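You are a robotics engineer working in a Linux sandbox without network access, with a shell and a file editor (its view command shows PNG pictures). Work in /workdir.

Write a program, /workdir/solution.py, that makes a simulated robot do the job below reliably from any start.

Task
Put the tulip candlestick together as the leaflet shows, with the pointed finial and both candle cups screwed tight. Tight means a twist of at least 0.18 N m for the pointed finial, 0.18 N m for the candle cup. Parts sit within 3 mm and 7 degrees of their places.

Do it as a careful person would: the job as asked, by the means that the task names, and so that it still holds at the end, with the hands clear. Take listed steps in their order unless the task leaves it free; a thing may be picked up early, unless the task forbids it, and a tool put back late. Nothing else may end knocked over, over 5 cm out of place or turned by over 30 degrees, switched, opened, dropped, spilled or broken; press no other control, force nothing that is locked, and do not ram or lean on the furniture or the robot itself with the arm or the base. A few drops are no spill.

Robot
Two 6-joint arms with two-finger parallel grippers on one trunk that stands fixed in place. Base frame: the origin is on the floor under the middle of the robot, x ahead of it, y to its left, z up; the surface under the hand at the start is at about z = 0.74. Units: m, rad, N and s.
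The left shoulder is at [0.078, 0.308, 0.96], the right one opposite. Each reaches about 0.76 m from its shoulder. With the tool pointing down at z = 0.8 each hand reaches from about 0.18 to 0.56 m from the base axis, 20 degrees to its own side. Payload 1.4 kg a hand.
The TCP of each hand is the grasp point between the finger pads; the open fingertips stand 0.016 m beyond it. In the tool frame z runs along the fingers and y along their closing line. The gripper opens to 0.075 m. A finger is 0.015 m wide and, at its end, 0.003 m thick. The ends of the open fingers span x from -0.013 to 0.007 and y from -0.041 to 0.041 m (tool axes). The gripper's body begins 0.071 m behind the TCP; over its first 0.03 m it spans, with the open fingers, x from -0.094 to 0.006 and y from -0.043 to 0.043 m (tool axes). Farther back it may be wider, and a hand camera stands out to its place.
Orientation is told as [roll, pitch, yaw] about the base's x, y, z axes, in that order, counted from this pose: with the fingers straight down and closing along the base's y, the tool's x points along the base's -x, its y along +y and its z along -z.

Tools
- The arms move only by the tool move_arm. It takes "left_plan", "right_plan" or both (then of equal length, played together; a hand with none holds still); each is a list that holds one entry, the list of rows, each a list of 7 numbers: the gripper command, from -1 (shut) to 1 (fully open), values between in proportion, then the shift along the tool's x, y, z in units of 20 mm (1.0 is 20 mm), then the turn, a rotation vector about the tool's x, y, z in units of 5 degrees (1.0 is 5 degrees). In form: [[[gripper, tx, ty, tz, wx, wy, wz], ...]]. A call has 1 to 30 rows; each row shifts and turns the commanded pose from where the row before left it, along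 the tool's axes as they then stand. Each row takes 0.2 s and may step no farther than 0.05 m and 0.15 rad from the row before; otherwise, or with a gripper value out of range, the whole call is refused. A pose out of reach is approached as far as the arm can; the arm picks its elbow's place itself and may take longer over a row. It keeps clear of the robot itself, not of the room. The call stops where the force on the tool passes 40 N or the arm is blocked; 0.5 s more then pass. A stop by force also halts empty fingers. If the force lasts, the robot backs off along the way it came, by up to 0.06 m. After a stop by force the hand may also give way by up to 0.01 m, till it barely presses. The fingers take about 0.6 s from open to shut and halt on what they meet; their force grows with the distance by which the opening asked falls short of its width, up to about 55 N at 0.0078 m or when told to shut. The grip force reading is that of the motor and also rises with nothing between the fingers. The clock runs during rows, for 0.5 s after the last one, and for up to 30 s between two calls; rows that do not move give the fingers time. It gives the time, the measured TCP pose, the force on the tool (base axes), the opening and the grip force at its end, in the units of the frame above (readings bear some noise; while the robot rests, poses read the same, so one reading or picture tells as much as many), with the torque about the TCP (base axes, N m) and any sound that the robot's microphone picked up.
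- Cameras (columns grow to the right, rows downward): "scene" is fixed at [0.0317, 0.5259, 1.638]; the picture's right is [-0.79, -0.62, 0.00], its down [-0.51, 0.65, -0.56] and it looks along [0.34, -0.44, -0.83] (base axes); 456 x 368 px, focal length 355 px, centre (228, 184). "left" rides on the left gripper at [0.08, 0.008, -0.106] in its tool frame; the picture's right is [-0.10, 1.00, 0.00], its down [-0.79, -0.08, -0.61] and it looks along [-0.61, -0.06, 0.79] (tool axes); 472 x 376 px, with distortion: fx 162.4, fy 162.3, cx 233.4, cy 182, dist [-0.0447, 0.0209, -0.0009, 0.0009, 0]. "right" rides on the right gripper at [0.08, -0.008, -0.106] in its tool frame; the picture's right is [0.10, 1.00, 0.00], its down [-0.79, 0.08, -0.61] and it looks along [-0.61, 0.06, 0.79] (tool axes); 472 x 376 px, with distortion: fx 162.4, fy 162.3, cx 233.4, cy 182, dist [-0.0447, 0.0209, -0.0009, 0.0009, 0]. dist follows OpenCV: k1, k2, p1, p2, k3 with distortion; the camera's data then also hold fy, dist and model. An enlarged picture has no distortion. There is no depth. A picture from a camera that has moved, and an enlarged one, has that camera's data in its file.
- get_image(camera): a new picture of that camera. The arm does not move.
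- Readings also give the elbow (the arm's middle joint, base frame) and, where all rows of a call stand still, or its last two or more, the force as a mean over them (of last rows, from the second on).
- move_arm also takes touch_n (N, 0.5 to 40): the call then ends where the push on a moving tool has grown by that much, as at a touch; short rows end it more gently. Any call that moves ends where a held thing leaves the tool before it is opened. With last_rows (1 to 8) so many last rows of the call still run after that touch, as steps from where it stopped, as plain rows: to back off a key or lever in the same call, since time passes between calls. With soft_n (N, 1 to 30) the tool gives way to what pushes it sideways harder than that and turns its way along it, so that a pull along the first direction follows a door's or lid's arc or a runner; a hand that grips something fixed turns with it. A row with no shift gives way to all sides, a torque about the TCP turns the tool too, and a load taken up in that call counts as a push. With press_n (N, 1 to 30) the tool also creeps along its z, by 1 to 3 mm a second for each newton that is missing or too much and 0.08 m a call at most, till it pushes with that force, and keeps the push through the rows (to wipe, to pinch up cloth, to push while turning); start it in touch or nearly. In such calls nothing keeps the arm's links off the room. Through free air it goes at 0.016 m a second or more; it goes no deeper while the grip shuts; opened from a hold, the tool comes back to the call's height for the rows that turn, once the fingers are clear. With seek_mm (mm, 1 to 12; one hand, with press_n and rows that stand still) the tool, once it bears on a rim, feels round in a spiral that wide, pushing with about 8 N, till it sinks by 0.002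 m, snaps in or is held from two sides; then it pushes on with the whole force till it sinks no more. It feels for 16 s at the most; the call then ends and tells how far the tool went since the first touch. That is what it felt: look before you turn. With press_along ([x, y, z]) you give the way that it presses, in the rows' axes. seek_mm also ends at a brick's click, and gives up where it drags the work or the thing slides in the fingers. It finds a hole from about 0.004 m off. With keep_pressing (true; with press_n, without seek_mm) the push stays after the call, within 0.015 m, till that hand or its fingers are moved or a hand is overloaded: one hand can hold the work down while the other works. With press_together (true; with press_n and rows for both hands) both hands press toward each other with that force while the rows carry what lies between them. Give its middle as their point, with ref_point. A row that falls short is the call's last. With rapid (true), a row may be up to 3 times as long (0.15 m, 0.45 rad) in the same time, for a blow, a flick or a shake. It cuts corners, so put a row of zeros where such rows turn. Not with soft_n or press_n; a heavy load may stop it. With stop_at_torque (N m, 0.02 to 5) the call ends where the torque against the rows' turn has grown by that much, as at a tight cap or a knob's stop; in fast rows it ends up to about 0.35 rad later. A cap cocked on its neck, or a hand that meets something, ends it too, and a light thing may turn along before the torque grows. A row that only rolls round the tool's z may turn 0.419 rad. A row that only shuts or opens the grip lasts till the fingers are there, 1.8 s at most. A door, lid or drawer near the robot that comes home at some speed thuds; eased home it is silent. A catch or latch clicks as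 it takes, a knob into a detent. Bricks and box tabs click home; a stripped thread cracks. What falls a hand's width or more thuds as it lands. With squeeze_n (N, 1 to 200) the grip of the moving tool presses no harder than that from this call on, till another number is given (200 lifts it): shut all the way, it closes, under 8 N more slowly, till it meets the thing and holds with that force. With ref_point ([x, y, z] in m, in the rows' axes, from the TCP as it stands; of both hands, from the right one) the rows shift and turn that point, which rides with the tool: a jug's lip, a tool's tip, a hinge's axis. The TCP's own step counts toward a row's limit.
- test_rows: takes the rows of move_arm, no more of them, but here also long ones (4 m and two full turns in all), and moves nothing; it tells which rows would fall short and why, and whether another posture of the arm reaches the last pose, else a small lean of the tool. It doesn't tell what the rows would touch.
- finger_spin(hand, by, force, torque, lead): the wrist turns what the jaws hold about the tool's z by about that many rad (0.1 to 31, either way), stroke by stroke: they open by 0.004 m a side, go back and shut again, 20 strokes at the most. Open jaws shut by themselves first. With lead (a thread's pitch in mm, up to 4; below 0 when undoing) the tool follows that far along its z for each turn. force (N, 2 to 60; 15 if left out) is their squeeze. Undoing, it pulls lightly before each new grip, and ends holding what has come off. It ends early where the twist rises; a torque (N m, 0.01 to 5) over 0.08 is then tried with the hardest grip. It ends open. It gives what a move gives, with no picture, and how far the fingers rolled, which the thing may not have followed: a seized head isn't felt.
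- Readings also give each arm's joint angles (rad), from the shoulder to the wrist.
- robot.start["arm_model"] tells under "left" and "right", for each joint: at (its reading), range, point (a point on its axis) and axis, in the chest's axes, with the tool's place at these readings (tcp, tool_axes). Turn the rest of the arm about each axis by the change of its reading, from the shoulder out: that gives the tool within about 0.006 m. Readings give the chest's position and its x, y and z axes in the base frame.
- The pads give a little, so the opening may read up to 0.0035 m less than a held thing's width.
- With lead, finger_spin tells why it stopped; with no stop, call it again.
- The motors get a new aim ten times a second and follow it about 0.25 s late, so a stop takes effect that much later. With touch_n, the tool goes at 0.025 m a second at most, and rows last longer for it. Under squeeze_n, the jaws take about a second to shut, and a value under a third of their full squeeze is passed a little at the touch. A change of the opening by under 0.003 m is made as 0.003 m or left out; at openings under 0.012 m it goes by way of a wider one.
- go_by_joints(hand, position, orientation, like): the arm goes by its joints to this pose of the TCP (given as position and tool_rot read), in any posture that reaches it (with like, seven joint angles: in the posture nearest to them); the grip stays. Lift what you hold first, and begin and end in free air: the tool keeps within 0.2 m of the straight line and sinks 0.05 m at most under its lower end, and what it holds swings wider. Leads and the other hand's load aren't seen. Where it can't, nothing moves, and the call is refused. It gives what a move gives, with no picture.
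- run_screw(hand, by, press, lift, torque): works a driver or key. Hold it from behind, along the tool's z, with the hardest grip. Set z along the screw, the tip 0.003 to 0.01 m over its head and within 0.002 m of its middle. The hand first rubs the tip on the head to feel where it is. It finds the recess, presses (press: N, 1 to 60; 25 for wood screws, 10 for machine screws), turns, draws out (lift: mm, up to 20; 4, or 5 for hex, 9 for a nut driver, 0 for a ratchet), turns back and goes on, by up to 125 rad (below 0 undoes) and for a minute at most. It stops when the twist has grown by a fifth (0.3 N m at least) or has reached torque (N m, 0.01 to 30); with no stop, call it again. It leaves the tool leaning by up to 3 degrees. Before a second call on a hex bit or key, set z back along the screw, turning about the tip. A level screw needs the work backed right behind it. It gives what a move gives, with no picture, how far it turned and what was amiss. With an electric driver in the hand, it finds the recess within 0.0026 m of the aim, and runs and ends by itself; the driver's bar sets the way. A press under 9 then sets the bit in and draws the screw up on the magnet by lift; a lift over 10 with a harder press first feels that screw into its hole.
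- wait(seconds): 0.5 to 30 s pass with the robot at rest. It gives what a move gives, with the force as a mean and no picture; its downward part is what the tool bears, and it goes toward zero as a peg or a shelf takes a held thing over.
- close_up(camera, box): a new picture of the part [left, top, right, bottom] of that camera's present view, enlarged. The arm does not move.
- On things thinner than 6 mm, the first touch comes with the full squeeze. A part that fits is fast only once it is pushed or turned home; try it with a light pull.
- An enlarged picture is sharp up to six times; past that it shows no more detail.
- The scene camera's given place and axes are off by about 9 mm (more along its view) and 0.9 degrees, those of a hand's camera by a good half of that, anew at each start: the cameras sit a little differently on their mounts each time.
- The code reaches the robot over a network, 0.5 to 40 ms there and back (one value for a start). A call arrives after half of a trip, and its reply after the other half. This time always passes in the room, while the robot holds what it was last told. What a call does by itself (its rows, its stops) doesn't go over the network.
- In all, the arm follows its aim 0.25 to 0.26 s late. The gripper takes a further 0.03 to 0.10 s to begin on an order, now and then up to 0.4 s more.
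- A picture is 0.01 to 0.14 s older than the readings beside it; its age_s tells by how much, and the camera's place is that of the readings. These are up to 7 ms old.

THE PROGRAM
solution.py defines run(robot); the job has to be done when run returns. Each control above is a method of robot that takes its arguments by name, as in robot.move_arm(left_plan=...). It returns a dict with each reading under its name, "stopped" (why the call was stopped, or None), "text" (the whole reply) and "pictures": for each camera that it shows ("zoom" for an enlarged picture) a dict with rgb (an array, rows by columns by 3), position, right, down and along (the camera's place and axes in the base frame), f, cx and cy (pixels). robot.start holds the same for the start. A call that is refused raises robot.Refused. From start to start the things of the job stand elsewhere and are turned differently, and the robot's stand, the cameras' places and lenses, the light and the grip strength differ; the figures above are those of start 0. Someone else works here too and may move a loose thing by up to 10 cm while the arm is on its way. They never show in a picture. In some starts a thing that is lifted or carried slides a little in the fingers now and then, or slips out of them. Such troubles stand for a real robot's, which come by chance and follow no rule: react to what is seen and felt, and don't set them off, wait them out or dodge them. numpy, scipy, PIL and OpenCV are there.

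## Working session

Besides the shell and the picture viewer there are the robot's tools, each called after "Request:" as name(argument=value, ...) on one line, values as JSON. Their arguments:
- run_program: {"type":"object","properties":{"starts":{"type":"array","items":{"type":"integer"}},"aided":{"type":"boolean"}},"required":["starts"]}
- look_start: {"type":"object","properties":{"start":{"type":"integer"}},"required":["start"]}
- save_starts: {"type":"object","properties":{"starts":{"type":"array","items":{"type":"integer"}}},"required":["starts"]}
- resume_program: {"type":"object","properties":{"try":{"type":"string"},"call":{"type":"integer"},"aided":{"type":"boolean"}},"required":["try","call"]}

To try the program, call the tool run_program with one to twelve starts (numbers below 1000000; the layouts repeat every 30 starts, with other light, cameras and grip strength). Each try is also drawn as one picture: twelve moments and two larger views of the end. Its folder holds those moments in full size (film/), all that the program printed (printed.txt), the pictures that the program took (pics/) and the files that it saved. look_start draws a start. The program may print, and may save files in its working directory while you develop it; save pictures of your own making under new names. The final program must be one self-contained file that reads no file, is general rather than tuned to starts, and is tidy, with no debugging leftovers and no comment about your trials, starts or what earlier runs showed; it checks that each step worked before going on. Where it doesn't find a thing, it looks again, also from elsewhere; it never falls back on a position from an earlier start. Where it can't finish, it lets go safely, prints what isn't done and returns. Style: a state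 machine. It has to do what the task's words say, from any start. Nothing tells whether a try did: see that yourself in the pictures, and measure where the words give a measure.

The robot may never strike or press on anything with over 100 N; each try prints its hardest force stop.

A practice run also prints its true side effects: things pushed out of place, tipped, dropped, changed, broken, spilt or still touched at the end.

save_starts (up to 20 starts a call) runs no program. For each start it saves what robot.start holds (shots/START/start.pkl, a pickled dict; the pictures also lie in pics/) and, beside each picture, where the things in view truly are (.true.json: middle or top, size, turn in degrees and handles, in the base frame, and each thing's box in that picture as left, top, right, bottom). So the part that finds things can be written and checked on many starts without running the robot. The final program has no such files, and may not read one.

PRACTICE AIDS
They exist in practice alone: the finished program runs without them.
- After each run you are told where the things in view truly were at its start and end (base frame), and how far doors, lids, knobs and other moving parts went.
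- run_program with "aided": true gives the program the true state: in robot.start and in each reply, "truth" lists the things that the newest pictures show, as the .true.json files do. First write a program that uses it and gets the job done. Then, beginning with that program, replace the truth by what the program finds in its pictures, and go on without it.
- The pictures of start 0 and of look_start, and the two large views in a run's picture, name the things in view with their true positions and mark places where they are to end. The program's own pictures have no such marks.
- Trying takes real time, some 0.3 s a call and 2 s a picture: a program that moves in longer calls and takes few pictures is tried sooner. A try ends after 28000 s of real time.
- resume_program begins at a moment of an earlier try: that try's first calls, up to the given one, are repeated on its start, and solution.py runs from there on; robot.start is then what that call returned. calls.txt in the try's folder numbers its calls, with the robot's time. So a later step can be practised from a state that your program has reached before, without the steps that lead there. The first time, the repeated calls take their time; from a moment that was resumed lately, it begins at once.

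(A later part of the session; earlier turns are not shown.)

Request:
run_program(starts=[1032,1033,1034,1035,1036,1037,1038,1039,1040,1041,1042,1043])

```text
start 1032: the program ran to its end; ended at 1130 s after 1147 calls; force stops 0; side effects: none; picture: runs/039_start1032/film.png
truly, at the start (base frame, m): candlestick foot middle [0.474, 0.073, 0.8], turned -75.0 degrees; red glass ball middle [0.276, 0.458, 0.767], turned -94.0 degrees; brass collar middle [0.269, 0.38, 0.758], turned -94.0 degrees; candlestick arm middle [0.377, 0.273, 0.764], turned -4.0 degrees; drip dish middle [0.465, 0.444, 0.754], turned -94.0 degrees; short candle middle [0.366, -0.225, 0.778], turned -86.0 degrees; tulip shade middle [0.471, -0.218, 0.792], turned -86.0 degrees; drip dish middle [0.488, 0.358, 0.754], turned -94.0 degrees; short candle middle [0.374, -0.337, 0.778], turned -86.0 degrees; tulip shade middle [0.478, -0.329, 0.792], turned -86.0 degrees; pointed finial middle [0.354, 0.373, 0.768], turned -94.0 degrees; candle cup middle [0.276, -0.232, 0.766], turned -86.0 degrees; candle cup middle [0.284, -0.343, 0.766], turned -86.0 degrees; right candlestick tray middle [0.39, -0.28, 0.747], turned -86.0 degrees; left candlestick tray middle [0.383, 0.361, 0.747], turned -94.0 degrees; yellow t-shirt middle [0.401, -0.559, 0.773], its own corners (two of the hem, then the upper outer ends) [[0.337, -0.554, 0.741], [0.375, -0.564, 0.741], [0.426, -0.652, 0.741], [0.351, -0.48, 0.741]], the middle of its top edge [0.498, -0.575, 0.741], 22% lying open
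truly, at the end (base frame, m): candlestick foot middle [0.338, 0.019, 0.8], turned -97.0 degrees; red glass ball middle [0.339, 0.019, 0.789], turned -175.0 degrees; brass collar middle [0.339, 0.019, 0.822], turned -160.0 degrees; candlestick arm middle [0.338, 0.019, 0.852], turned -98.0 degrees; drip dish middle [0.326, -0.066, 0.856], turned 173.0 degrees; short candle middle [0.351, 0.103, 0.907], turned -47.0 degrees; tulip shade middle [0.351, 0.104, 0.921], turned -44.0 degrees; drip dish middle [0.351, 0.103, 0.856], turned -136.0 degrees; short candle middle [0.327, -0.065, 0.907], turned -36.0 degrees; tulip shade middle [0.327, -0.066, 0.921], turned -38.0 degrees; pointed finial middle [0.338, 0.019, 0.87], turned -168.0 degrees; candle cup middle [0.35, 0.103, 0.876], turned -60.0 degrees; candle cup middle [0.326, -0.065, 0.876], turned -43.0 degrees; right candlestick tray middle [0.39, -0.28, 0.747], turned -86.0 degrees; left candlestick tray middle [0.383, 0.361, 0.747], turned -94.0 degrees; yellow t-shirt middle [0.401, -0.559, 0.773], its own corners (two of the hem, then the upper outer ends) [[0.337, -0.554, 0.741], [0.375, -0.564, 0.741], [0.426, -0.652, 0.741], [0.351, -0.48, 0.741]], the middle of its top edge [0.498, -0.575, 0.741], 22% lying open
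The candlestick is complete.

start 1033: the program ran to its end; ended at 1277 s after 1269 calls; force stops 0; side effects: none; picture: runs/039_start1033/film.png
truly, at the start (base frame, m): candlestick foot middle [0.581, 0.07, 0.8], turned -117.0 degrees; red glass ball middle [0.352, 0.439, 0.767], turned -86.0 degrees; brass collar middle [0.357, 0.36, 0.758], turned -86.0 degrees; candlestick arm middle [0.478, 0.27, 0.764], turned 4.0 degrees; drip dish middle [0.541, 0.452, 0.754], turned -86.0 degrees; short candle middle [0.449, -0.2, 0.778], turned -96.0 degrees; tulip shade middle [0.553, -0.211, 0.792], turned -96.0 degrees; drip dish middle [0.577, 0.37, 0.754], turned -86.0 degrees; short candle middle [0.438, -0.311, 0.778], turned -96.0 degrees; tulip shade middle [0.542, -0.322, 0.792], turned -96.0 degrees; pointed finial middle [0.442, 0.366, 0.768], turned -86.0 degrees; candle cup middle [0.359, -0.191, 0.766], turned -96.0 degrees; candle cup middle [0.348, -0.302, 0.766], turned -96.0 degrees; left candlestick tray middle [0.472, 0.359, 0.747], turned -86.0 degrees; yellow t-shirt middle [0.501, -0.559, 0.773], its own corners (two of the hem, then the upper outer ends) [[0.437, -0.554, 0.741], [0.475, -0.564, 0.741], [0.526, -0.652, 0.741], [0.451, -0.48, 0.741]], the middle of its top edge [0.598, -0.575, 0.741], 22% lying open; right candlestick tray middle [0.463, -0.258, 0.747], turned -96.0 degrees
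truly, at the end (base frame, m): candlestick foot middle [0.35, 0.017, 0.8], turned -102.0 degrees; red glass ball middle [0.35, 0.016, 0.789], turned -160.0 degrees; brass collar middle [0.35, 0.016, 0.822], turned -152.0 degrees; candlestick arm middle [0.349, 0.017, 0.852], turned -102.0 degrees; drip dish middle [0.333, -0.066, 0.856], turned -133.0 degrees; short candle middle [0.332, -0.066, 0.907], turned -63.0 degrees; tulip shade middle [0.332, -0.066, 0.921], turned -66.0 degrees; drip dish middle [0.366, 0.1, 0.856], turned -129.0 degrees; short candle middle [0.367, 0.1, 0.907], turned -42.0 degrees; tulip shade middle [0.367, 0.101, 0.921], turned -43.0 degrees; pointed finial middle [0.35, 0.017, 0.87], turned -161.0 degrees; candle cup middle [0.332, -0.066, 0.876], turned -85.0 degrees; candle cup middle [0.367, 0.1, 0.876], turned -179.0 degrees; right candlestick tray middle [0.463, -0.258, 0.747], turned -96.0 degrees; left candlestick tray middle [0.472, 0.359, 0.747], turned -86.0 degrees; yellow t-shirt middle [0.501, -0.559, 0.773], its own corners (two of the hem, then the upper outer ends) [[0.437, -0.554, 0.741], [0.475, -0.564, 0.741], [0.526, -0.652, 0.741], [0.451, -0.48, 0.741]], the middle of its top edge [0.598, -0.575, 0.741], 22% lying open
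Setback: the left arm was stopped: stopped in row 5 (left hand): the held thing left the tool; the commanded pose is now the measured one
The candlestick is complete.

start 1034: the program ran to its end; ended at 1241 s after 1224 calls; force stops 0; side effects: none; picture: runs/039_start1034/film.png
truly, at the start (base frame, m): candlestick foot middle [0.572, 0.043, 0.8], turned -98.0 degrees; red glass ball middle [0.347, 0.471, 0.767], turned -89.0 degrees; brass collar middle [0.349, 0.392, 0.758], turned -89.0 degrees; candlestick arm middle [0.465, 0.296, 0.764], turned 1.0 degrees; drip dish middle [0.537, 0.474, 0.754], turned -89.0 degrees; short candle middle [0.463, -0.212, 0.778], turned -89.0 degrees; tulip shade middle [0.568, -0.211, 0.792], turned -89.0 degrees; drip dish middle [0.569, 0.391, 0.754], turned -89.0 degrees; short candle middle [0.464, -0.324, 0.778], turned -89.0 degrees; tulip shade middle [0.569, -0.323, 0.792], turned -89.0 degrees; pointed finial middle [0.434, 0.393, 0.768], turned -89.0 degrees; candle cup middle [0.373, -0.213, 0.766], turned -89.0 degrees; candle cup middle [0.374, -0.325, 0.766], turned -89.0 degrees; left candlestick tray middle [0.464, 0.384, 0.747], turned -89.0 degrees; right candlestick tray middle [0.484, -0.268, 0.747], turned -89.0 degrees
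truly, at the end (base frame, m): candlestick foot middle [0.343, 0.019, 0.8], turned -87.0 degrees; red glass ball middle [0.344, 0.019, 0.789], turned -164.0 degrees; brass collar middle [0.344, 0.019, 0.822], turned -152.0 degrees; candlestick arm middle [0.343, 0.02, 0.852], turned -86.0 degrees; drip dish middle [0.348, -0.065, 0.856], turned 154.0 degrees; short candle middle [0.338, 0.104, 0.907], turned -47.0 degrees; tulip shade middle [0.339, 0.105, 0.921], turned -45.0 degrees; drip dish middle [0.338, 0.104, 0.856], turned -135.0 degrees; short candle middle [0.349, -0.066, 0.907], turned -46.0 degrees; tulip shade middle [0.348, -0.065, 0.921], turned -47.0 degrees; pointed finial middle [0.343, 0.019, 0.87], turned -163.0 degrees; candle cup middle [0.338, 0.104, 0.876], turned -59.0 degrees; candle cup middle [0.349, -0.065, 0.876], turned -54.0 degrees; right candlestick tray middle [0.484, -0.268, 0.747], turned -89.0 degrees; left candlestick tray middle [0.464, 0.384, 0.747], turned -89.0 degrees; yellow t-shirt middle [0.501, -0.559, 0.773], its own corners (two of the hem, then the upper outer ends) [[0.437, -0.554, 0.741], [0.475, -0.564, 0.741], [0.526, -0.652, 0.741], [0.451, -0.48, 0.741]], the middle of its top edge [0.598, -0.575, 0.741], 22% lying open
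Setback: the drip dish is not where it was
The candlestick is complete.

start 1035: the program ran to its end; ended at 1140 s after 1189 calls; force stops 0; side effects: none; picture: runs/039_start1035/film.png
truly, at the start (base frame, m): candlestick foot middle [0.495, -0.013, 0.8], turned -81.0 degrees; red glass ball middle [0.31, 0.417, 0.767], turned -93.0 degrees; brass collar middle [0.306, 0.338, 0.758], turned -93.0 degrees; candlestick arm middle [0.415, 0.234, 0.764], turned -3.0 degrees; drip dish middle [0.5, 0.406, 0.754], turned -93.0 degrees; short candle middle [0.399, -0.261, 0.778], turned -93.0 degrees; tulip shade middle [0.504, -0.266, 0.792], turned -93.0 degrees; drip dish middle [0.525, 0.321, 0.754], turned -93.0 degrees; short candle middle [0.393, -0.372, 0.778], turned -93.0 degrees; tulip shade middle [0.498, -0.378, 0.792], turned -93.0 degrees; pointed finial middle [0.391, 0.334, 0.768], turned -93.0 degrees; candle cup middle [0.309, -0.256, 0.766], turned -93.0 degrees; candle cup middle [0.303, -0.368, 0.766], turned -93.0 degrees; left candlestick tray middle [0.42, 0.323, 0.747], turned -93.0 degrees; right candlestick tray middle [0.416, -0.318, 0.747], turned -93.0 degrees; yellow t-shirt middle [0.451, -0.609, 0.773], its own corners (two of the hem, then the upper outer ends) [[0.387, -0.604, 0.741], [0.425, -0.614, 0.741], [0.476, -0.702, 0.741], [0.401, -0.53, 0.741]], the middle of its top edge [0.548, -0.625, 0.741], 22% lying open
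truly, at the end (base frame, m): candlestick foot middle [0.338, -0.019, 0.8], turned -87.0 degrees; red glass ball middle [0.339, -0.019, 0.789], turned -140.0 degrees; brass collar middle [0.339, -0.019, 0.822], turned -152.0 degrees; candlestick arm middle [0.338, -0.019, 0.852], turned -88.0 degrees; drip dish middle [0.342, -0.105, 0.856], turned 176.0 degrees; tulip shade middle [0.343, -0.103, 0.921], turned -62.0 degrees; drip dish middle [0.334, 0.065, 0.856], turned -136.0 degrees; tulip shade middle [0.335, 0.066, 0.921], turned -29.0 degrees; pointed finial middle [0.338, -0.019, 0.87], turned -161.0 degrees; candle cup middle [0.342, -0.104, 0.876], turned -78.0 degrees; candle cup middle [0.335, 0.066, 0.876], turned -29.0 degrees; right candlestick tray middle [0.416, -0.318, 0.747], turned -93.0 degrees; left candlestick tray middle [0.42, 0.323, 0.747], turned -93.0 degrees; yellow t-shirt middle [0.451, -0.609, 0.773], its own corners (two of the hem, then the upper outer ends) [[0.387, -0.604, 0.741], [0.425, -0.614, 0.741], [0.476, -0.702, 0.741], [0.401, -0.53, 0.741]], the middle of its top edge [0.548, -0.625, 0.741], 22% lying open
Setback: the ball is not where it was
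The candlestick is complete.

start 1036: the program ran to its end; ended at 1200 s after 1215 calls; force stops 0; side effects: none; picture: runs/039_start1036/film.png
truly, at the start (base frame, m): candlestick foot middle [0.566, -0.012, 0.8], turned -120.0 degrees; red glass ball middle [0.388, 0.42, 0.767], turned -99.0 degrees; brass collar middle [0.376, 0.342, 0.758], turned -99.0 degrees; candlestick arm middle [0.474, 0.227, 0.764], turned -9.0 degrees; drip dish middle [0.576, 0.39, 0.754], turned -99.0 degrees; short candle middle [0.473, -0.267, 0.778], turned -97.0 degrees; tulip shade middle [0.577, -0.279, 0.792], turned -97.0 degrees; drip dish middle [0.593, 0.303, 0.754], turned -99.0 degrees; short candle middle [0.46, -0.378, 0.778], turned -97.0 degrees; tulip shade middle [0.564, -0.39, 0.792], turned -97.0 degrees; pointed finial middle [0.46, 0.328, 0.768], turned -99.0 degrees; candle cup middle [0.384, -0.257, 0.766], turned -97.0 degrees; candle cup middle [0.37, -0.367, 0.766], turned -97.0 degrees; left candlestick tray middle [0.488, 0.315, 0.747], turned -99.0 degrees; yellow t-shirt middle [0.501, -0.609, 0.773], its own corners (two of the hem, then the upper outer ends) [[0.437, -0.604, 0.741], [0.475, -0.614, 0.741], [0.526, -0.702, 0.741], [0.451, -0.53, 0.741]], the middle of its top edge [0.598, -0.625, 0.741], 22% lying open; right candlestick tray middle [0.486, -0.325, 0.747], turned -97.0 degrees
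truly, at the end (base frame, m): candlestick foot middle [0.352, 0.016, 0.8], turned -105.0 degrees; red glass ball middle [0.352, 0.017, 0.789], turned -167.0 degrees; brass collar middle [0.352, 0.017, 0.822], turned -154.0 degrees; candlestick arm middle [0.352, 0.016, 0.852], turned -105.0 degrees; drip dish middle [0.331, -0.065, 0.856], turned 175.0 degrees; tulip shade middle [0.331, -0.065, 0.921], turned -57.0 degrees; drip dish middle [0.374, 0.099, 0.856], turned -136.0 degrees; tulip shade middle [0.375, 0.099, 0.921], turned -36.0 degrees; pointed finial middle [0.352, 0.016, 0.87], turned -164.0 degrees; candle cup middle [0.33, -0.066, 0.876], turned -72.0 degrees; candle cup middle [0.374, 0.098, 0.876], turned -144.0 degrees; right candlestick tray middle [0.486, -0.325, 0.747], turned -97.0 degrees; left candlestick tray middle [0.488, 0.315, 0.747], turned -99.0 degrees; yellow t-shirt middle [0.501, -0.609, 0.773], its own corners (two of the hem, then the upper outer ends) [[0.437, -0.604, 0.741], [0.475, -0.614, 0.741], [0.526, -0.702, 0.741], [0.451, -0.53, 0.741]], the middle of its top edge [0.598, -0.625, 0.741], 22% lying open
The candlestick is complete.

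start 1037: the program ran to its end; ended at 1142 s after 1158 calls; force stops 0; side effects: none; picture: runs/039_start1037/film.png
truly, at the start (base frame, m): candlestick foot middle [0.487, 0.001, 0.8], turned -74.0 degrees; red glass ball middle [0.358, 0.424, 0.767], turned -103.0 degrees; brass collar middle [0.34, 0.347, 0.758], turned -103.0 degrees; candlestick arm middle [0.43, 0.226, 0.764], turned -13.0 degrees; drip dish middle [0.543, 0.381, 0.754], turned -103.0 degrees; short candle middle [0.393, -0.252, 0.778], turned -92.0 degrees; tulip shade middle [0.498, -0.256, 0.792], turned -92.0 degrees; drip dish middle [0.553, 0.293, 0.754], turned -103.0 degrees; short candle middle [0.389, -0.364, 0.778], turned -92.0 degrees; tulip shade middle [0.494, -0.367, 0.792], turned -92.0 degrees; pointed finial middle [0.423, 0.328, 0.768], turned -103.0 degrees; candle cup middle [0.303, -0.249, 0.766], turned -92.0 degrees; candle cup middle [0.299, -0.361, 0.766], turned -92.0 degrees; left candlestick tray middle [0.45, 0.312, 0.747], turned -103.0 degrees; right candlestick tray middle [0.411, -0.309, 0.747], turned -92.0 degrees; yellow t-shirt middle [0.452, -0.609, 0.773], its own corners (two of the hem, then the upper outer ends) [[0.387, -0.604, 0.741], [0.425, -0.613, 0.741], [0.476, -0.702, 0.741], [0.402, -0.53, 0.741]], the middle of its top edge [0.548, -0.625, 0.741], 22% lying open
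truly, at the end (base frame, m): candlestick foot middle [0.339, 0.018, 0.8], turned -80.0 degrees; red glass ball middle [0.34, 0.019, 0.789], turned -174.0 degrees; brass collar middle [0.34, 0.019, 0.822], turned -160.0 degrees; candlestick arm middle [0.339, 0.019, 0.852], turned -80.0 degrees; drip dish middle [0.353, -0.065, 0.856], turned 174.0 degrees; tulip shade middle [0.354, -0.065, 0.921], turned -59.0 degrees; drip dish middle [0.325, 0.103, 0.856], turned -141.0 degrees; tulip shade middle [0.325, 0.103, 0.921], turned -28.0 degrees; pointed finial middle [0.339, 0.018, 0.87], turned -168.0 degrees; candle cup middle [0.354, -0.065, 0.876], turned -74.0 degrees; candle cup middle [0.325, 0.103, 0.876], turned -31.0 degrees; right candlestick tray middle [0.411, -0.309, 0.747], turned -92.0 degrees; left candlestick tray middle [0.45, 0.312, 0.747], turned -103.0 degrees; yellow t-shirt middle [0.452, -0.609, 0.773], its own corners (two of the hem, then the upper outer ends) [[0.387, -0.604, 0.741], [0.425, -0.613, 0.741], [0.476, -0.702, 0.741], [0.402, -0.53, 0.741]], the middle of its top edge [0.548, -0.625, 0.741], 22% lying open
The candlestick is complete.

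start 1038: the program ran to its end; ended at 1257 s after 1274 calls; force stops 0; side effects: none; picture: runs/039_start1038/film.png
truly, at the start (base frame, m): candlestick foot middle [0.586, 0.051, 0.8], turned -116.0 degrees; red glass ball middle [0.376, 0.482, 0.767], turned -89.0 degrees; brass collar middle [0.378, 0.403, 0.758], turned -89.0 degrees; candlestick arm middle [0.496, 0.309, 0.764], turned 1.0 degrees; drip dish middle [0.566, 0.487, 0.754], turned -89.0 degrees; short candle middle [0.428, -0.229, 0.778], turned -89.0 degrees; tulip shade middle [0.533, -0.228, 0.792], turned -89.0 degrees; drip dish middle [0.598, 0.404, 0.754], turned -89.0 degrees; short candle middle [0.429, -0.341, 0.778], turned -89.0 degrees; tulip shade middle [0.534, -0.34, 0.792], turned -89.0 degrees; pointed finial middle [0.463, 0.406, 0.768], turned -89.0 degrees; candle cup middle [0.338, -0.23, 0.766], turned -89.0 degrees; candle cup middle [0.339, -0.342, 0.766], turned -89.0 degrees; right candlestick tray middle [0.449, -0.285, 0.747], turned -89.0 degrees; left candlestick tray middle [0.493, 0.397, 0.747], turned -89.0 degrees; yellow t-shirt middle [0.501, -0.559, 0.773], its own corners (two of the hem, then the upper outer ends) [[0.437, -0.554, 0.741], [0.475, -0.564, 0.741], [0.526, -0.652, 0.741], [0.451, -0.48, 0.741]], the middle of its top edge [0.598, -0.575, 0.741], 22% lying open
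truly, at the end (base frame, m): candlestick foot middle [0.344, 0.02, 0.8], turned -101.0 degrees; red glass ball middle [0.345, 0.02, 0.789], turned -164.0 degrees; brass collar middle [0.345, 0.02, 0.822], turned -153.0 degrees; candlestick arm middle [0.345, 0.02, 0.852], turned -101.0 degrees; drip dish middle [0.328, -0.064, 0.856], turned 174.0 degrees; tulip shade middle [0.362, 0.103, 0.921], turned -47.0 degrees; drip dish middle [0.362, 0.103, 0.856], turned -134.0 degrees; tulip shade middle [0.328, -0.064, 0.921], turned -42.0 degrees; pointed finial middle [0.344, 0.02, 0.87], turned -164.0 degrees; candle cup middle [0.328, -0.064, 0.876], turned -56.0 degrees; candle cup middle [0.361, 0.103, 0.876], turned -38.0 degrees; right candlestick tray middle [0.449, -0.285, 0.747], turned -89.0 degrees; left candlestick tray middle [0.493, 0.397, 0.747], turned -89.0 degrees; yellow t-shirt middle [0.501, -0.559, 0.773], its own corners (two of the hem, then the upper outer ends) [[0.437, -0.554, 0.741], [0.475, -0.564, 0.741], [0.526, -0.652, 0.741], [0.451, -0.48, 0.741]], the middle of its top edge [0.598, -0.575, 0.741], 22% lying open
Setback: the candle cup is not where it was
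The candlestick is complete.

start 1039: the program ran to its end; ended at 1140 s after 1153 calls; force stops 0; side effects: none; picture: runs/039_start1039/film.png
truly, at the start (base frame, m): candlestick foot middle [0.532, 0.08, 0.8], turned -95.0 degrees; red glass ball middle [0.339, 0.429, 0.767], turned -80.0 degrees; brass collar middle [0.352, 0.351, 0.758], turned -80.0 degrees; candlestick arm middle [0.482, 0.274, 0.764], turned 10.0 degrees; drip dish middle [0.526, 0.46, 0.754], turned -80.0 degrees; short candle middle [0.467, -0.204, 0.778], turned -90.0 degrees; tulip shade middle [0.572, -0.205, 0.792], turned -90.0 degrees; drip dish middle [0.57, 0.383, 0.754], turned -80.0 degrees; short candle middle [0.467, -0.316, 0.778], turned -90.0 degrees; tulip shade middle [0.572, -0.316, 0.792], turned -90.0 degrees; pointed finial middle [0.436, 0.365, 0.768], turned -80.0 degrees; candle cup middle [0.377, -0.203, 0.766], turned -90.0 degrees; candle cup middle [0.377, -0.315, 0.766], turned -90.0 degrees; right candlestick tray middle [0.487, -0.26, 0.747], turned -90.0 degrees; left candlestick tray middle [0.467, 0.361, 0.747], turned -80.0 degrees; yellow t-shirt middle [0.501, -0.559, 0.773], its own corners (two of the hem, then the upper outer ends) [[0.437, -0.554, 0.741], [0.475, -0.564, 0.741], [0.526, -0.652, 0.741], [0.451, -0.48, 0.741]], the middle of its top edge [0.598, -0.575, 0.741], 22% lying open
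truly, at the end (base frame, m): candlestick foot middle [0.345, 0.021, 0.8], turned -90.0 degrees; red glass ball middle [0.346, 0.021, 0.789], turned -151.0 degrees; brass collar middle [0.345, 0.021, 0.822], turned -136.0 degrees; candlestick arm middle [0.345, 0.021, 0.852], turned -90.0 degrees; drip dish middle [0.345, -0.065, 0.856], turned -153.0 degrees; tulip shade middle [0.346, -0.065, 0.921], turned -60.0 degrees; drip dish middle [0.346, 0.106, 0.856], turned -124.0 degrees; tulip shade middle [0.346, 0.105, 0.921], turned -33.0 degrees; pointed finial middle [0.345, 0.021, 0.87], turned -149.0 degrees; candle cup middle [0.345, -0.064, 0.876], turned -76.0 degrees; candle cup middle [0.345, 0.106, 0.876], turned -41.0 degrees; right candlestick tray middle [0.487, -0.26, 0.747], turned -90.0 degrees; left candlestick tray middle [0.467, 0.361, 0.747], turned -80.0 degrees; yellow t-shirt middle [0.501, -0.559, 0.773], its own corners (two of the hem, then the upper outer ends) [[0.437, -0.554, 0.741], [0.475, -0.564, 0.741], [0.526, -0.652, 0.741], [0.451, -0.48, 0.741]], the middle of its top edge [0.598, -0.575, 0.741], 22% lying open
The candlestick is complete.

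start 1040: the program ran to its end; ended at 1141 s after 1159 calls; force stops 0; side effects: none; picture: runs/039_start1040/film.png
truly, at the start (base frame, m): candlestick foot middle [0.586, 0.051, 0.8], turned -109.0 degrees; red glass ball middle [0.367, 0.457, 0.767], turned -99.0 degrees; brass collar middle [0.355, 0.378, 0.758], turned -99.0 degrees; candlestick arm middle [0.454, 0.265, 0.764], turned -9.0 degrees; drip dish middle [0.555, 0.428, 0.754], turned -99.0 degrees; short candle middle [0.433, -0.212, 0.778], turned -88.0 degrees; tulip shade middle [0.538, -0.209, 0.792], turned -88.0 degrees; drip dish middle [0.572, 0.341, 0.754], turned -99.0 degrees; short candle middle [0.437, -0.324, 0.778], turned -88.0 degrees; tulip shade middle [0.542, -0.321, 0.792], turned -88.0 degrees; pointed finial middle [0.439, 0.366, 0.768], turned -99.0 degrees; candle cup middle [0.344, -0.215, 0.766], turned -88.0 degrees; candle cup middle [0.347, -0.326, 0.766], turned -88.0 degrees; left candlestick tray middle [0.468, 0.352, 0.747], turned -99.0 degrees; yellow t-shirt middle [0.501, -0.559, 0.773], its own corners (two of the hem, then the upper outer ends) [[0.437, -0.554, 0.741], [0.475, -0.564, 0.741], [0.526, -0.652, 0.741], [0.451, -0.48, 0.741]], the middle of its top edge [0.598, -0.575, 0.741], 22% lying open; right candlestick tray middle [0.455, -0.267, 0.747], turned -88.0 degrees
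truly, at the end (base frame, m): candlestick foot middle [0.339, 0.01, 0.8], turned -83.0 degrees; red glass ball middle [0.34, 0.011, 0.789], turned -176.0 degrees; brass collar middle [0.34, 0.011, 0.822], turned -163.0 degrees; candlestick arm middle [0.339, 0.011, 0.852], turned -83.0 degrees; drip dish middle [0.349, -0.074, 0.856], turned 151.0 degrees; tulip shade middle [0.33, 0.096, 0.921], turned -45.0 degrees; drip dish middle [0.33, 0.095, 0.856], turned -153.0 degrees; short candle middle [0.349, -0.074, 0.907], turned -46.0 degrees; tulip shade middle [0.35, -0.073, 0.921], turned -48.0 degrees; pointed finial middle [0.339, 0.01, 0.87], turned -171.0 degrees; candle cup middle [0.33, 0.095, 0.876], turned -59.0 degrees; candle cup middle [0.349, -0.074, 0.876], turned -51.0 degrees; right candlestick tray middle [0.455, -0.267, 0.747], turned -88.0 degrees; left candlestick tray middle [0.468, 0.352, 0.747], turned -99.0 degrees; yellow t-shirt middle [0.501, -0.559, 0.773], its own corners (two of the hem, then the upper outer ends) [[0.437, -0.554, 0.741], [0.475, -0.564, 0.741], [0.526, -0.652, 0.741], [0.451, -0.48, 0.741]], the middle of its top edge [0.598, -0.575, 0.741], 22% lying open
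Setback: the drip dish is not where it was
The candlestick is complete.

start 1041: the program ran to its end; ended at 1184 s after 1241 calls; force stops 0; side effects: none; picture: runs/039_start1041/film.png
truly, at the start (base frame, m): candlestick foot middle [0.573, 0.047, 0.8], turned -82.0 degrees; red glass ball middle [0.372, 0.433, 0.767], turned -81.0 degrees; brass collar middle [0.384, 0.354, 0.758], turned -81.0 degrees; candlestick arm middle [0.513, 0.276, 0.764], turned 9.0 degrees; drip dish middle [0.56, 0.462, 0.754], turned -81.0 degrees; short candle middle [0.433, -0.202, 0.778], turned -90.0 degrees; tulip shade middle [0.538, -0.203, 0.792], turned -90.0 degrees; drip dish middle [0.602, 0.384, 0.754], turned -81.0 degrees; short candle middle [0.432, -0.314, 0.778], turned -90.0 degrees; tulip shade middle [0.537, -0.314, 0.792], turned -90.0 degrees; pointed finial middle [0.468, 0.367, 0.768], turned -81.0 degrees; candle cup middle [0.343, -0.202, 0.766], turned -90.0 degrees; candle cup middle [0.342, -0.313, 0.766], turned -90.0 degrees; right candlestick tray middle [0.453, -0.258, 0.747], turned -90.0 degrees; left candlestick tray middle [0.499, 0.363, 0.747], turned -81.0 degrees
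truly, at the end (base frame, m): candlestick foot middle [0.347, 0.016, 0.8], turned -95.0 degrees; red glass ball middle [0.347, 0.015, 0.789], turned -153.0 degrees; brass collar middle [0.347, 0.015, 0.822], turned -139.0 degrees; candlestick arm middle [0.347, 0.015, 0.852], turned -95.0 degrees; drip dish middle [0.34, -0.07, 0.856], turned -133.0 degrees; tulip shade middle [0.355, 0.1, 0.921], turned -50.0 degrees; drip dish middle [0.354, 0.099, 0.856], turned -126.0 degrees; short candle middle [0.339, -0.069, 0.907], turned -47.0 degrees; tulip shade middle [0.34, -0.069, 0.921], turned -50.0 degrees; pointed finial middle [0.347, 0.016, 0.87], turned -152.0 degrees; candle cup middle [0.354, 0.1, 0.876], turned -66.0 degrees; candle cup middle [0.34, -0.069, 0.876], turned -58.0 degrees; right candlestick tray middle [0.453, -0.258, 0.747], turned -90.0 degrees; left candlestick tray middle [0.499, 0.363, 0.747], turned -81.0 degrees; yellow t-shirt middle [0.501, -0.559, 0.773], its own corners (two of the hem, then the upper outer ends) [[0.437, -0.554, 0.741], [0.475, -0.564, 0.741], [0.526, -0.652, 0.741], [0.451, -0.48, 0.741]], the middle of its top edge [0.598, -0.575, 0.741], 22% lying open
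The candlestick is complete.

start 1042: the program ran to its end; ended at 1152 s after 1160 calls; force stops 0; side effects: none; picture: runs/039_start1042/film.png
truly, at the start (base frame, m): candlestick foot middle [0.537, 0.059, 0.8], turned -113.0 degrees; red glass ball middle [0.291, 0.43, 0.767], turned -81.0 degrees; brass collar middle [0.303, 0.352, 0.758], turned -81.0 degrees; candlestick arm middle [0.432, 0.273, 0.764], turned 9.0 degrees; drip dish middle [0.479, 0.459, 0.754], turned -81.0 degrees; short candle middle [0.384, -0.222, 0.778], turned -86.0 degrees; tulip shade middle [0.489, -0.214, 0.792], turned -86.0 degrees; drip dish middle [0.521, 0.381, 0.754], turned -81.0 degrees; short candle middle [0.393, -0.333, 0.778], turned -86.0 degrees; tulip shade middle [0.498, -0.325, 0.792], turned -86.0 degrees; pointed finial middle [0.387, 0.365, 0.768], turned -81.0 degrees; candle cup middle [0.294, -0.229, 0.766], turned -86.0 degrees; candle cup middle [0.303, -0.34, 0.766], turned -86.0 degrees; left candlestick tray middle [0.418, 0.36, 0.747], turned -81.0 degrees; yellow t-shirt middle [0.451, -0.559, 0.773], its own corners (two of the hem, then the upper outer ends) [[0.387, -0.554, 0.741], [0.425, -0.564, 0.741], [0.476, -0.652, 0.741], [0.401, -0.48, 0.741]], the middle of its top edge [0.548, -0.575, 0.741], 22% lying open; right candlestick tray middle [0.408, -0.276, 0.747], turned -86.0 degrees
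truly, at the end (base frame, m): candlestick foot middle [0.355, 0.013, 0.8], turned -93.0 degrees; red glass ball middle [0.356, 0.013, 0.789], turned -159.0 degrees; brass collar middle [0.355, 0.014, 0.822], turned -142.0 degrees; candlestick arm middle [0.355, 0.014, 0.852], turned -93.0 degrees; drip dish middle [0.35, -0.071, 0.856], turned 164.0 degrees; tulip shade middle [0.36, 0.099, 0.921], turned -47.0 degrees; drip dish middle [0.359, 0.099, 0.856], turned -132.0 degrees; tulip shade middle [0.349, -0.071, 0.921], turned -46.0 degrees; pointed finial middle [0.355, 0.013, 0.87], turned -154.0 degrees; candle cup middle [0.359, 0.098, 0.876], turned 57.0 degrees; candle cup middle [0.35, -0.071, 0.876], turned -45.0 degrees; right candlestick tray middle [0.408, -0.276, 0.747], turned -86.0 degrees; left candlestick tray middle [0.418, 0.36, 0.747], turned -81.0 degrees; yellow t-shirt middle [0.451, -0.559, 0.773], its own corners (two of the hem, then the upper outer ends) [[0.387, -0.554, 0.741], [0.425, -0.564, 0.741], [0.476, -0.652, 0.741], [0.401, -0.48, 0.741]], the middle of its top edge [0.548, -0.575, 0.741], 22% lying open
The candlestick is complete.

start 1043: the program ran to its end; ended at 1197 s after 1166 calls; force stops 0; side effects: none; picture: runs/039_start1043/film.png
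truly, at the start (base frame, m): candlestick foot middle [0.548, 0.064, 0.8], turned -85.0 degrees; red glass ball middle [0.348, 0.479, 0.767], turned -89.0 degrees; brass collar middle [0.35, 0.4, 0.758], turned -89.0 degrees; candlestick arm middle [0.467, 0.305, 0.764], turned 1.0 degrees; drip dish middle [0.538, 0.483, 0.754], turned -89.0 degrees; short candle middle [0.445, -0.214, 0.778], turned -84.0 degrees; tulip shade middle [0.549, -0.203, 0.792], turned -84.0 degrees; drip dish middle [0.57, 0.4, 0.754], turned -89.0 degrees; short candle middle [0.456, -0.325, 0.778], turned -84.0 degrees; tulip shade middle [0.561, -0.314, 0.792], turned -84.0 degrees; pointed finial middle [0.435, 0.402, 0.768], turned -89.0 degrees; candle cup middle [0.355, -0.223, 0.766], turned -84.0 degrees; candle cup middle [0.367, -0.334, 0.766], turned -84.0 degrees; left candlestick tray middle [0.465, 0.393, 0.747], turned -89.0 degrees; right candlestick tray middle [0.47, -0.267, 0.747], turned -84.0 degrees
truly, at the end (base frame, m): candlestick foot middle [0.348, 0.017, 0.8], turned -94.0 degrees; red glass ball middle [0.349, 0.017, 0.789], turned -167.0 degrees; brass collar middle [0.349, 0.017, 0.822], turned -153.0 degrees; candlestick arm middle [0.348, 0.017, 0.852], turned -94.0 degrees; drip dish middle [0.342, -0.068, 0.856], turned -163.0 degrees; tulip shade middle [0.355, 0.103, 0.921], turned -43.0 degrees; drip dish middle [0.354, 0.101, 0.856], turned -137.0 degrees; tulip shade middle [0.342, -0.067, 0.921], turned -43.0 degrees; pointed finial middle [0.348, 0.017, 0.87], turned -166.0 degrees; candle cup middle [0.355, 0.102, 0.876], turned -55.0 degrees; candle cup middle [0.342, -0.068, 0.876], turned -46.0 degrees; right candlestick tray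 middle [0.47, -0.267, 0.747], turned -84.0 degrees; left candlestick tray middle [0.465, 0.393, 0.747], turned -89.0 degrees; yellow t-shirt middle [0.501, -0.559, 0.773], its own corners (two of the hem, then the upper outer ends) [[0.437, -0.554, 0.741], [0.475, -0.564, 0.741], [0.526, -0.652, 0.741], [0.451, -0.48, 0.741]], the middle of its top edge [0.598, -0.575, 0.741], 22% lying open
The candlestick is complete.
```

View /workdir/runs/039_start1033/film.png

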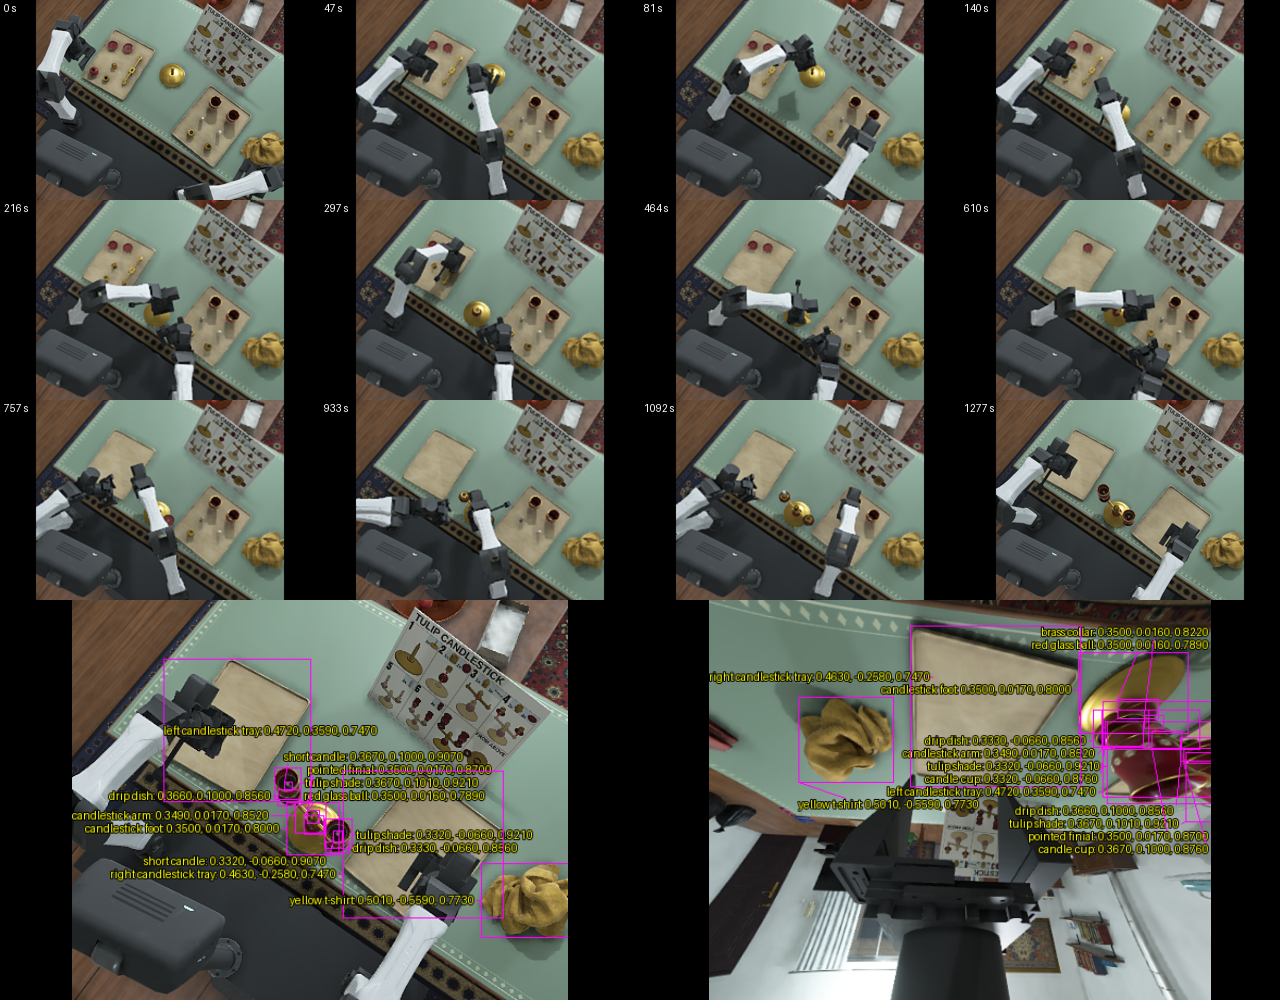

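```bash
cd /workdir && ls runs/039_start1033 && cat runs/039_start1033/printed.txt | head && grep -n "left the tool" runs/039_start1033/calls.txt | cut -c1-250; head -5 runs/039_start1033/calls.txt | cut -c1-200; cat tmp/sheet.py
```

```text
calls.txt
film
film.png
pics
printed.txt
solution.py
Setback: the left arm was stopped: stopped in row 5 (left hand): the held thing left the tool; the commanded pose is now the measured one
The candlestick is complete.
1 1.8 s move_arm
2 2.8 s wait
3 2.8 s get_image
4 2.8 s get_image
5 2.9 s close_up
import cv2,numpy as np,glob,sys,os
d=sys.argv[1]; a,b=int(sys.argv[2]),int(sys.argv[3]); pat=sys.argv[4] if len(sys.argv)>4 else ''; w=int(sys.argv[5]) if len(sys.argv)>5 else 200
fs=sorted((int(os.path.basename(f).split('_')[0]),f) for f in glob.glob(f'{d}/pics/*{pat}.png'))
ims=[]
for n,f in fs:
    if a<=n<=b:
        im=cv2.resize(cv2.imread(f),(w,w*4//5),interpolation=cv2.INTER_AREA); cv2.putText(im,str(n),(3,14),0,0.5,(0,255,255),1); ims.append(im)
c=1600//w
while len(ims)%c: ims.append(ims[0]*0)
cv2.imwrite('/workdir/tmp/m.png',np.vstack([np.hstack(ims[i:i+c]) for i in range(0,len(ims),c)])); print(len(ims))
```

```bash
cd /workdir && ls runs/039_start1033/film | head -30; ls runs/039_start1033/pics | wc -l; cat tmp/tight.py | head -40; cat sol_dev.py; cat dev.py | head -120
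```

```text
00_0s.png
01_47s.png
02_81s.png
03_140s.png
04_216s.png
05_297s.png
06_464s.png
07_610s.png
08_757s.png
09_933s.png
10_1092s.png
11_1277s.png
1028
import pickle,numpy as np,sys,re
back=int(sys.argv[1])
for d in sys.argv[2:]:
    L=open(d+'/log.txt').read().split('\n')
    ends=[]; k=False
    for l in L:
        if '== screw' in l: k=True
        if '== step_done' in l and k: ends.append((int(l[1:].split()[0]),l.split('step_done ')[1].split(' real')[0])); k=False
    f=open(d+'/rec.pkl','rb'); pickle.load(f); R=[None]
    while True:
        try: name,kw,r=pickle.load(f)
        except EOFError: break
        if not isinstance(r,str): R.append((name,kw,{k:v for k,v in r.items() if k!='pictures'}))
    for e,kind in ends:
        out=[]; n0=max(n for n in range(e) if R[n] and R[n][1].get('stop_at_torque'))
        for n in range(n0,e+1):
            name,kw,r=R[n]
            if name!='move_arm': continue
            s='left' if 'left_plan' in kw else 'right'; P=np.array(kw[s+'_plan'][0])
            if P[-1,0]>-1 and n<e: continue
            tr=r.get('truth') or []
            c=[t for t in tr if t['name'].endswith(kind) and t['centre'][2]>0.8]
            c=min(c,key=lambda t:np.linalg.norm(np.array(t['centre'][:2])-r[s+'_position'][:2])) if c else {'yaw':np.nan}
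            foot=next((t['yaw'] for t in tr if t['name'].endswith('foot')),np.nan); arm=next((t['yaw'] for t in tr if t['name'].endswith(' arm')),np.nan)
            out.append(f"{r[s+'_moment'][2]:.2f}/{c['yaw']:.0f}/{arm:.0f}/{foot:.0f}")
        print(d[-7:],kind[-6:],' '.join(out))
import sys; sys.path.insert(0,'/workdir')
import dev
def run(robot): dev.live(robot)
"""Development harness: logging, recording, replay, resume."""
import sys, os, pickle, time, io, json, glob, traceback
import numpy as np, cv2
sys.path.insert(0,'/workdir')
import main as M
from main import *
np.set_printoptions(precision=1,suppress=True,linewidth=200)
class S: robot=None; n=0; t=0; truth=[]; job=None; fits=[]; shots=0
def mm(v): return (np.array(v)*1e3).round(1)
def log(*a): print(f'[{S.n} {S.t:.0f}s]',*a)
def pack(r):
    r=dict(r)
    if 'pictures' in r: r['pictures']={k:{**p,'rgb':cv2.imencode('.png',np.asarray(p['rgb']),[cv2.IMWRITE_PNG_COMPRESSION,1])[1]} for k,p in r['pictures'].items()}
    return r
def unpack(r):
    if 'pictures' in r: r['pictures']={k:{**p,'rgb':cv2.imdecode(p['rgb'],1)} for k,p in r['pictures'].items()}
    return r
class Tap:
    def __init__(s,robot,start=None,record=True):
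        s.r=robot; s.start=start or robot.start; s.Refused=robot.Refused
        s.f=open('rec.pkl','wb') if record else None
        if s.f: pickle.dump(('start',{},pack(s.start)),s.f)
    def __getattr__(s,name):
        def call(**k):
            try: r=getattr(s.r,name)(**k)
            except s.Refused as e:
                if s.f: pickle.dump((name,k,str(e)),s.f); s.f.flush()
                raise
            S.n+=1; S.t=r.get('t',S.t)
            if r.get('truth') is not None: S.truth=r['truth']
            if s.f: pickle.dump((name,k,pack(r)),s.f); s.f.flush()
            if name not in('get_image','close_up'):
                ex=[l for l in r['text'].split('\n') if l.strip() and not l.startswith(('t:','left_','right_','chest ')) and 'allow' not in l]
                if ex: log('TEXT',' | '.join(ex)[:330])
            return r
        return call
class End(BaseException): pass
class Replay:
    class Refused(Exception): pass
    def __init__(s,d,skip=0,stop=10**9):
        s.f=open(d+'/rec.pkl','rb'); s.start=unpack(pickle.load(s.f)[2]); s.stop=stop
        while skip>0: skip-=not isinstance(pickle.load(s.f)[2],str)
    def __getattr__(s,name):
        def call(**k):
            if S.n>=s.stop: raise End('stop')
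            try: n,kk,r=pickle.load(s.f)
            except EOFError: raise End('eof')
            if n!=name: raise End(f'replay has {n}, asked {name}')
            if os.environ.get('SAME'):
                assert kk.keys()==k.keys(),(kk.keys(),k.keys())
                for key in k:
                    if k[key]!=kk[key] and (np.shape(k[key])!=np.shape(kk[key]) or np.abs(np.subtract(k[key],kk[key])).max()>1e-3): raise End(f'differs {key} {S.n}')
            if isinstance(r,str): raise s.Refused(r)
            return unpack(r)
        return call
NAMED={k:v for k,v in vars(M).items() if isinstance(v,Kind)}; NAMED.update({f'step{i}':s for i,s in enumerate(STEPS)})
class P(pickle.Pickler):
    def persistent_id(s,o):
        if isinstance(o,Tap): return 'robot'
        if isinstance(o,(Kind,Step)): return next(k for k,v in NAMED.items() if v is o)
class U(pickle.Unpickler):
    def persistent_load(s,k): return S.robot if k=='robot' else NAMED[k]
def overlay(view,bodies,screens=Shape(),level=-1,text='',crop=True):
    pic=view.pictures[level]; im=cv2.resize(pic.rgb.clip(0,255).astype(np.uint8),None,fx=2,fy=2,interpolation=cv2.INTER_CUBIC)
    for k,b in enumerate(bodies):
        o=sum((x.solids() for x in bodies if x is not b),screens)
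        for _,_,uv,_,_ in view.sight(b.solids(),o,[pic]):
            for u,v in uv*2+0.5: cv2.circle(im,(int(round(u)),int(round(v))),1,[(0,255,255),(0,255,0),(255,0,255)][k%3],-1)
    cv2.putText(im,text,(5,28),0,0.9,(255,255,0),2); return im
def show(name,views,bodies,screens=Shape(),text='',levels=(-1,)):
    os.makedirs('ov',exist_ok=True)
    im=np.hstack([overlay(v,bodies,screens,l,text) for v in views for l in levels if l<len(v.pictures)])
    cv2.imwrite(f'ov/{S.n:04d}_{name}.jpg',im[...,::-1],[cv2.IMWRITE_JPEG_QUALITY,80])
def true_of(kind,T):
    c=[t for t in S.truth if t['name'].endswith(kind.name)]; mid=apply(T,kind.middle)
    return min(c,key=lambda t:np.linalg.norm(np.array(t['centre'])-mid)) if c else None
def versus(kind,T):
    t=true_of(kind,T)
    if t is None: return '(no truth)'
    return f"err{mm(apply(T,kind.middle)-t['centre'])}"+(f" yaw{np.degrees(wrap(heading(T[:3,0])-t['yaw']*DEG,np.pi)):.1f}" if kind in(ARM,FOOT) else '')+(f" tilt{t['tilt']}" if t['tilt'] else '')
def after(owner,name):
    def deco(f):
        old=getattr(owner,name)
        def new(*a,**k):
            r=old(*a,**k); f(r,*a,**k); return r
        new.__name__=name; setattr(owner,name,new)
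    return deco
def states(names):
    for name in names:
        def wrapit(name):
            old=getattr(Job,name)
            def new(self):
                log('==',name,self.step.kind.name if self.steps else '',f'real {time.time()-S.t0:.0f}')
                if S.save:
                    os.makedirs('st',exist_ok=True); P(open(f'st/{S.n:04d}_{name}.pkl','wb')).dump(self)
                return old(self)
            new.__name__=name; setattr(Job,name,new)
        if hasattr(Job,name): wrapit(name)
def go(robot,state=None,save=True):
    import hooks
    S.t0=time.time(); S.save=save
    if state:
        d=os.path.dirname(os.path.dirname(state)); n,name=os.path.basename(state)[:-4].split('_',1); S.n=int(n)
        S.robot=Tap(robot,Replay(d).start,save)
        if save: open('first','w').write(n)
        S.job=U(open(state,'rb')).load(); first=getattr(S.job,name)
    else:
        S.robot=Tap(robot,None,save); S.job=Job(S.robot); first=None
    if first:
        def once(): del S.job.prepare; return first
        S.job.prepare=once
    try: S.job.run()
    except Exception: traceback.print_exc(file=sys.stdout)
    log('END',f'real {time.time()-S.t0:.0f}')
def live(robot):
    out=sys.stdout; sys.stdout=open('log.txt','w',buffering=1)
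    import hooks
    go(robot,None if len(robot.start.get('pictures',{}))==3 and robot.start.get('t',9)<1 else open('/workdir/resume.txt').read().strip())
    sys.stdout=out
    L=open('log.txt').read().split('\n')
```

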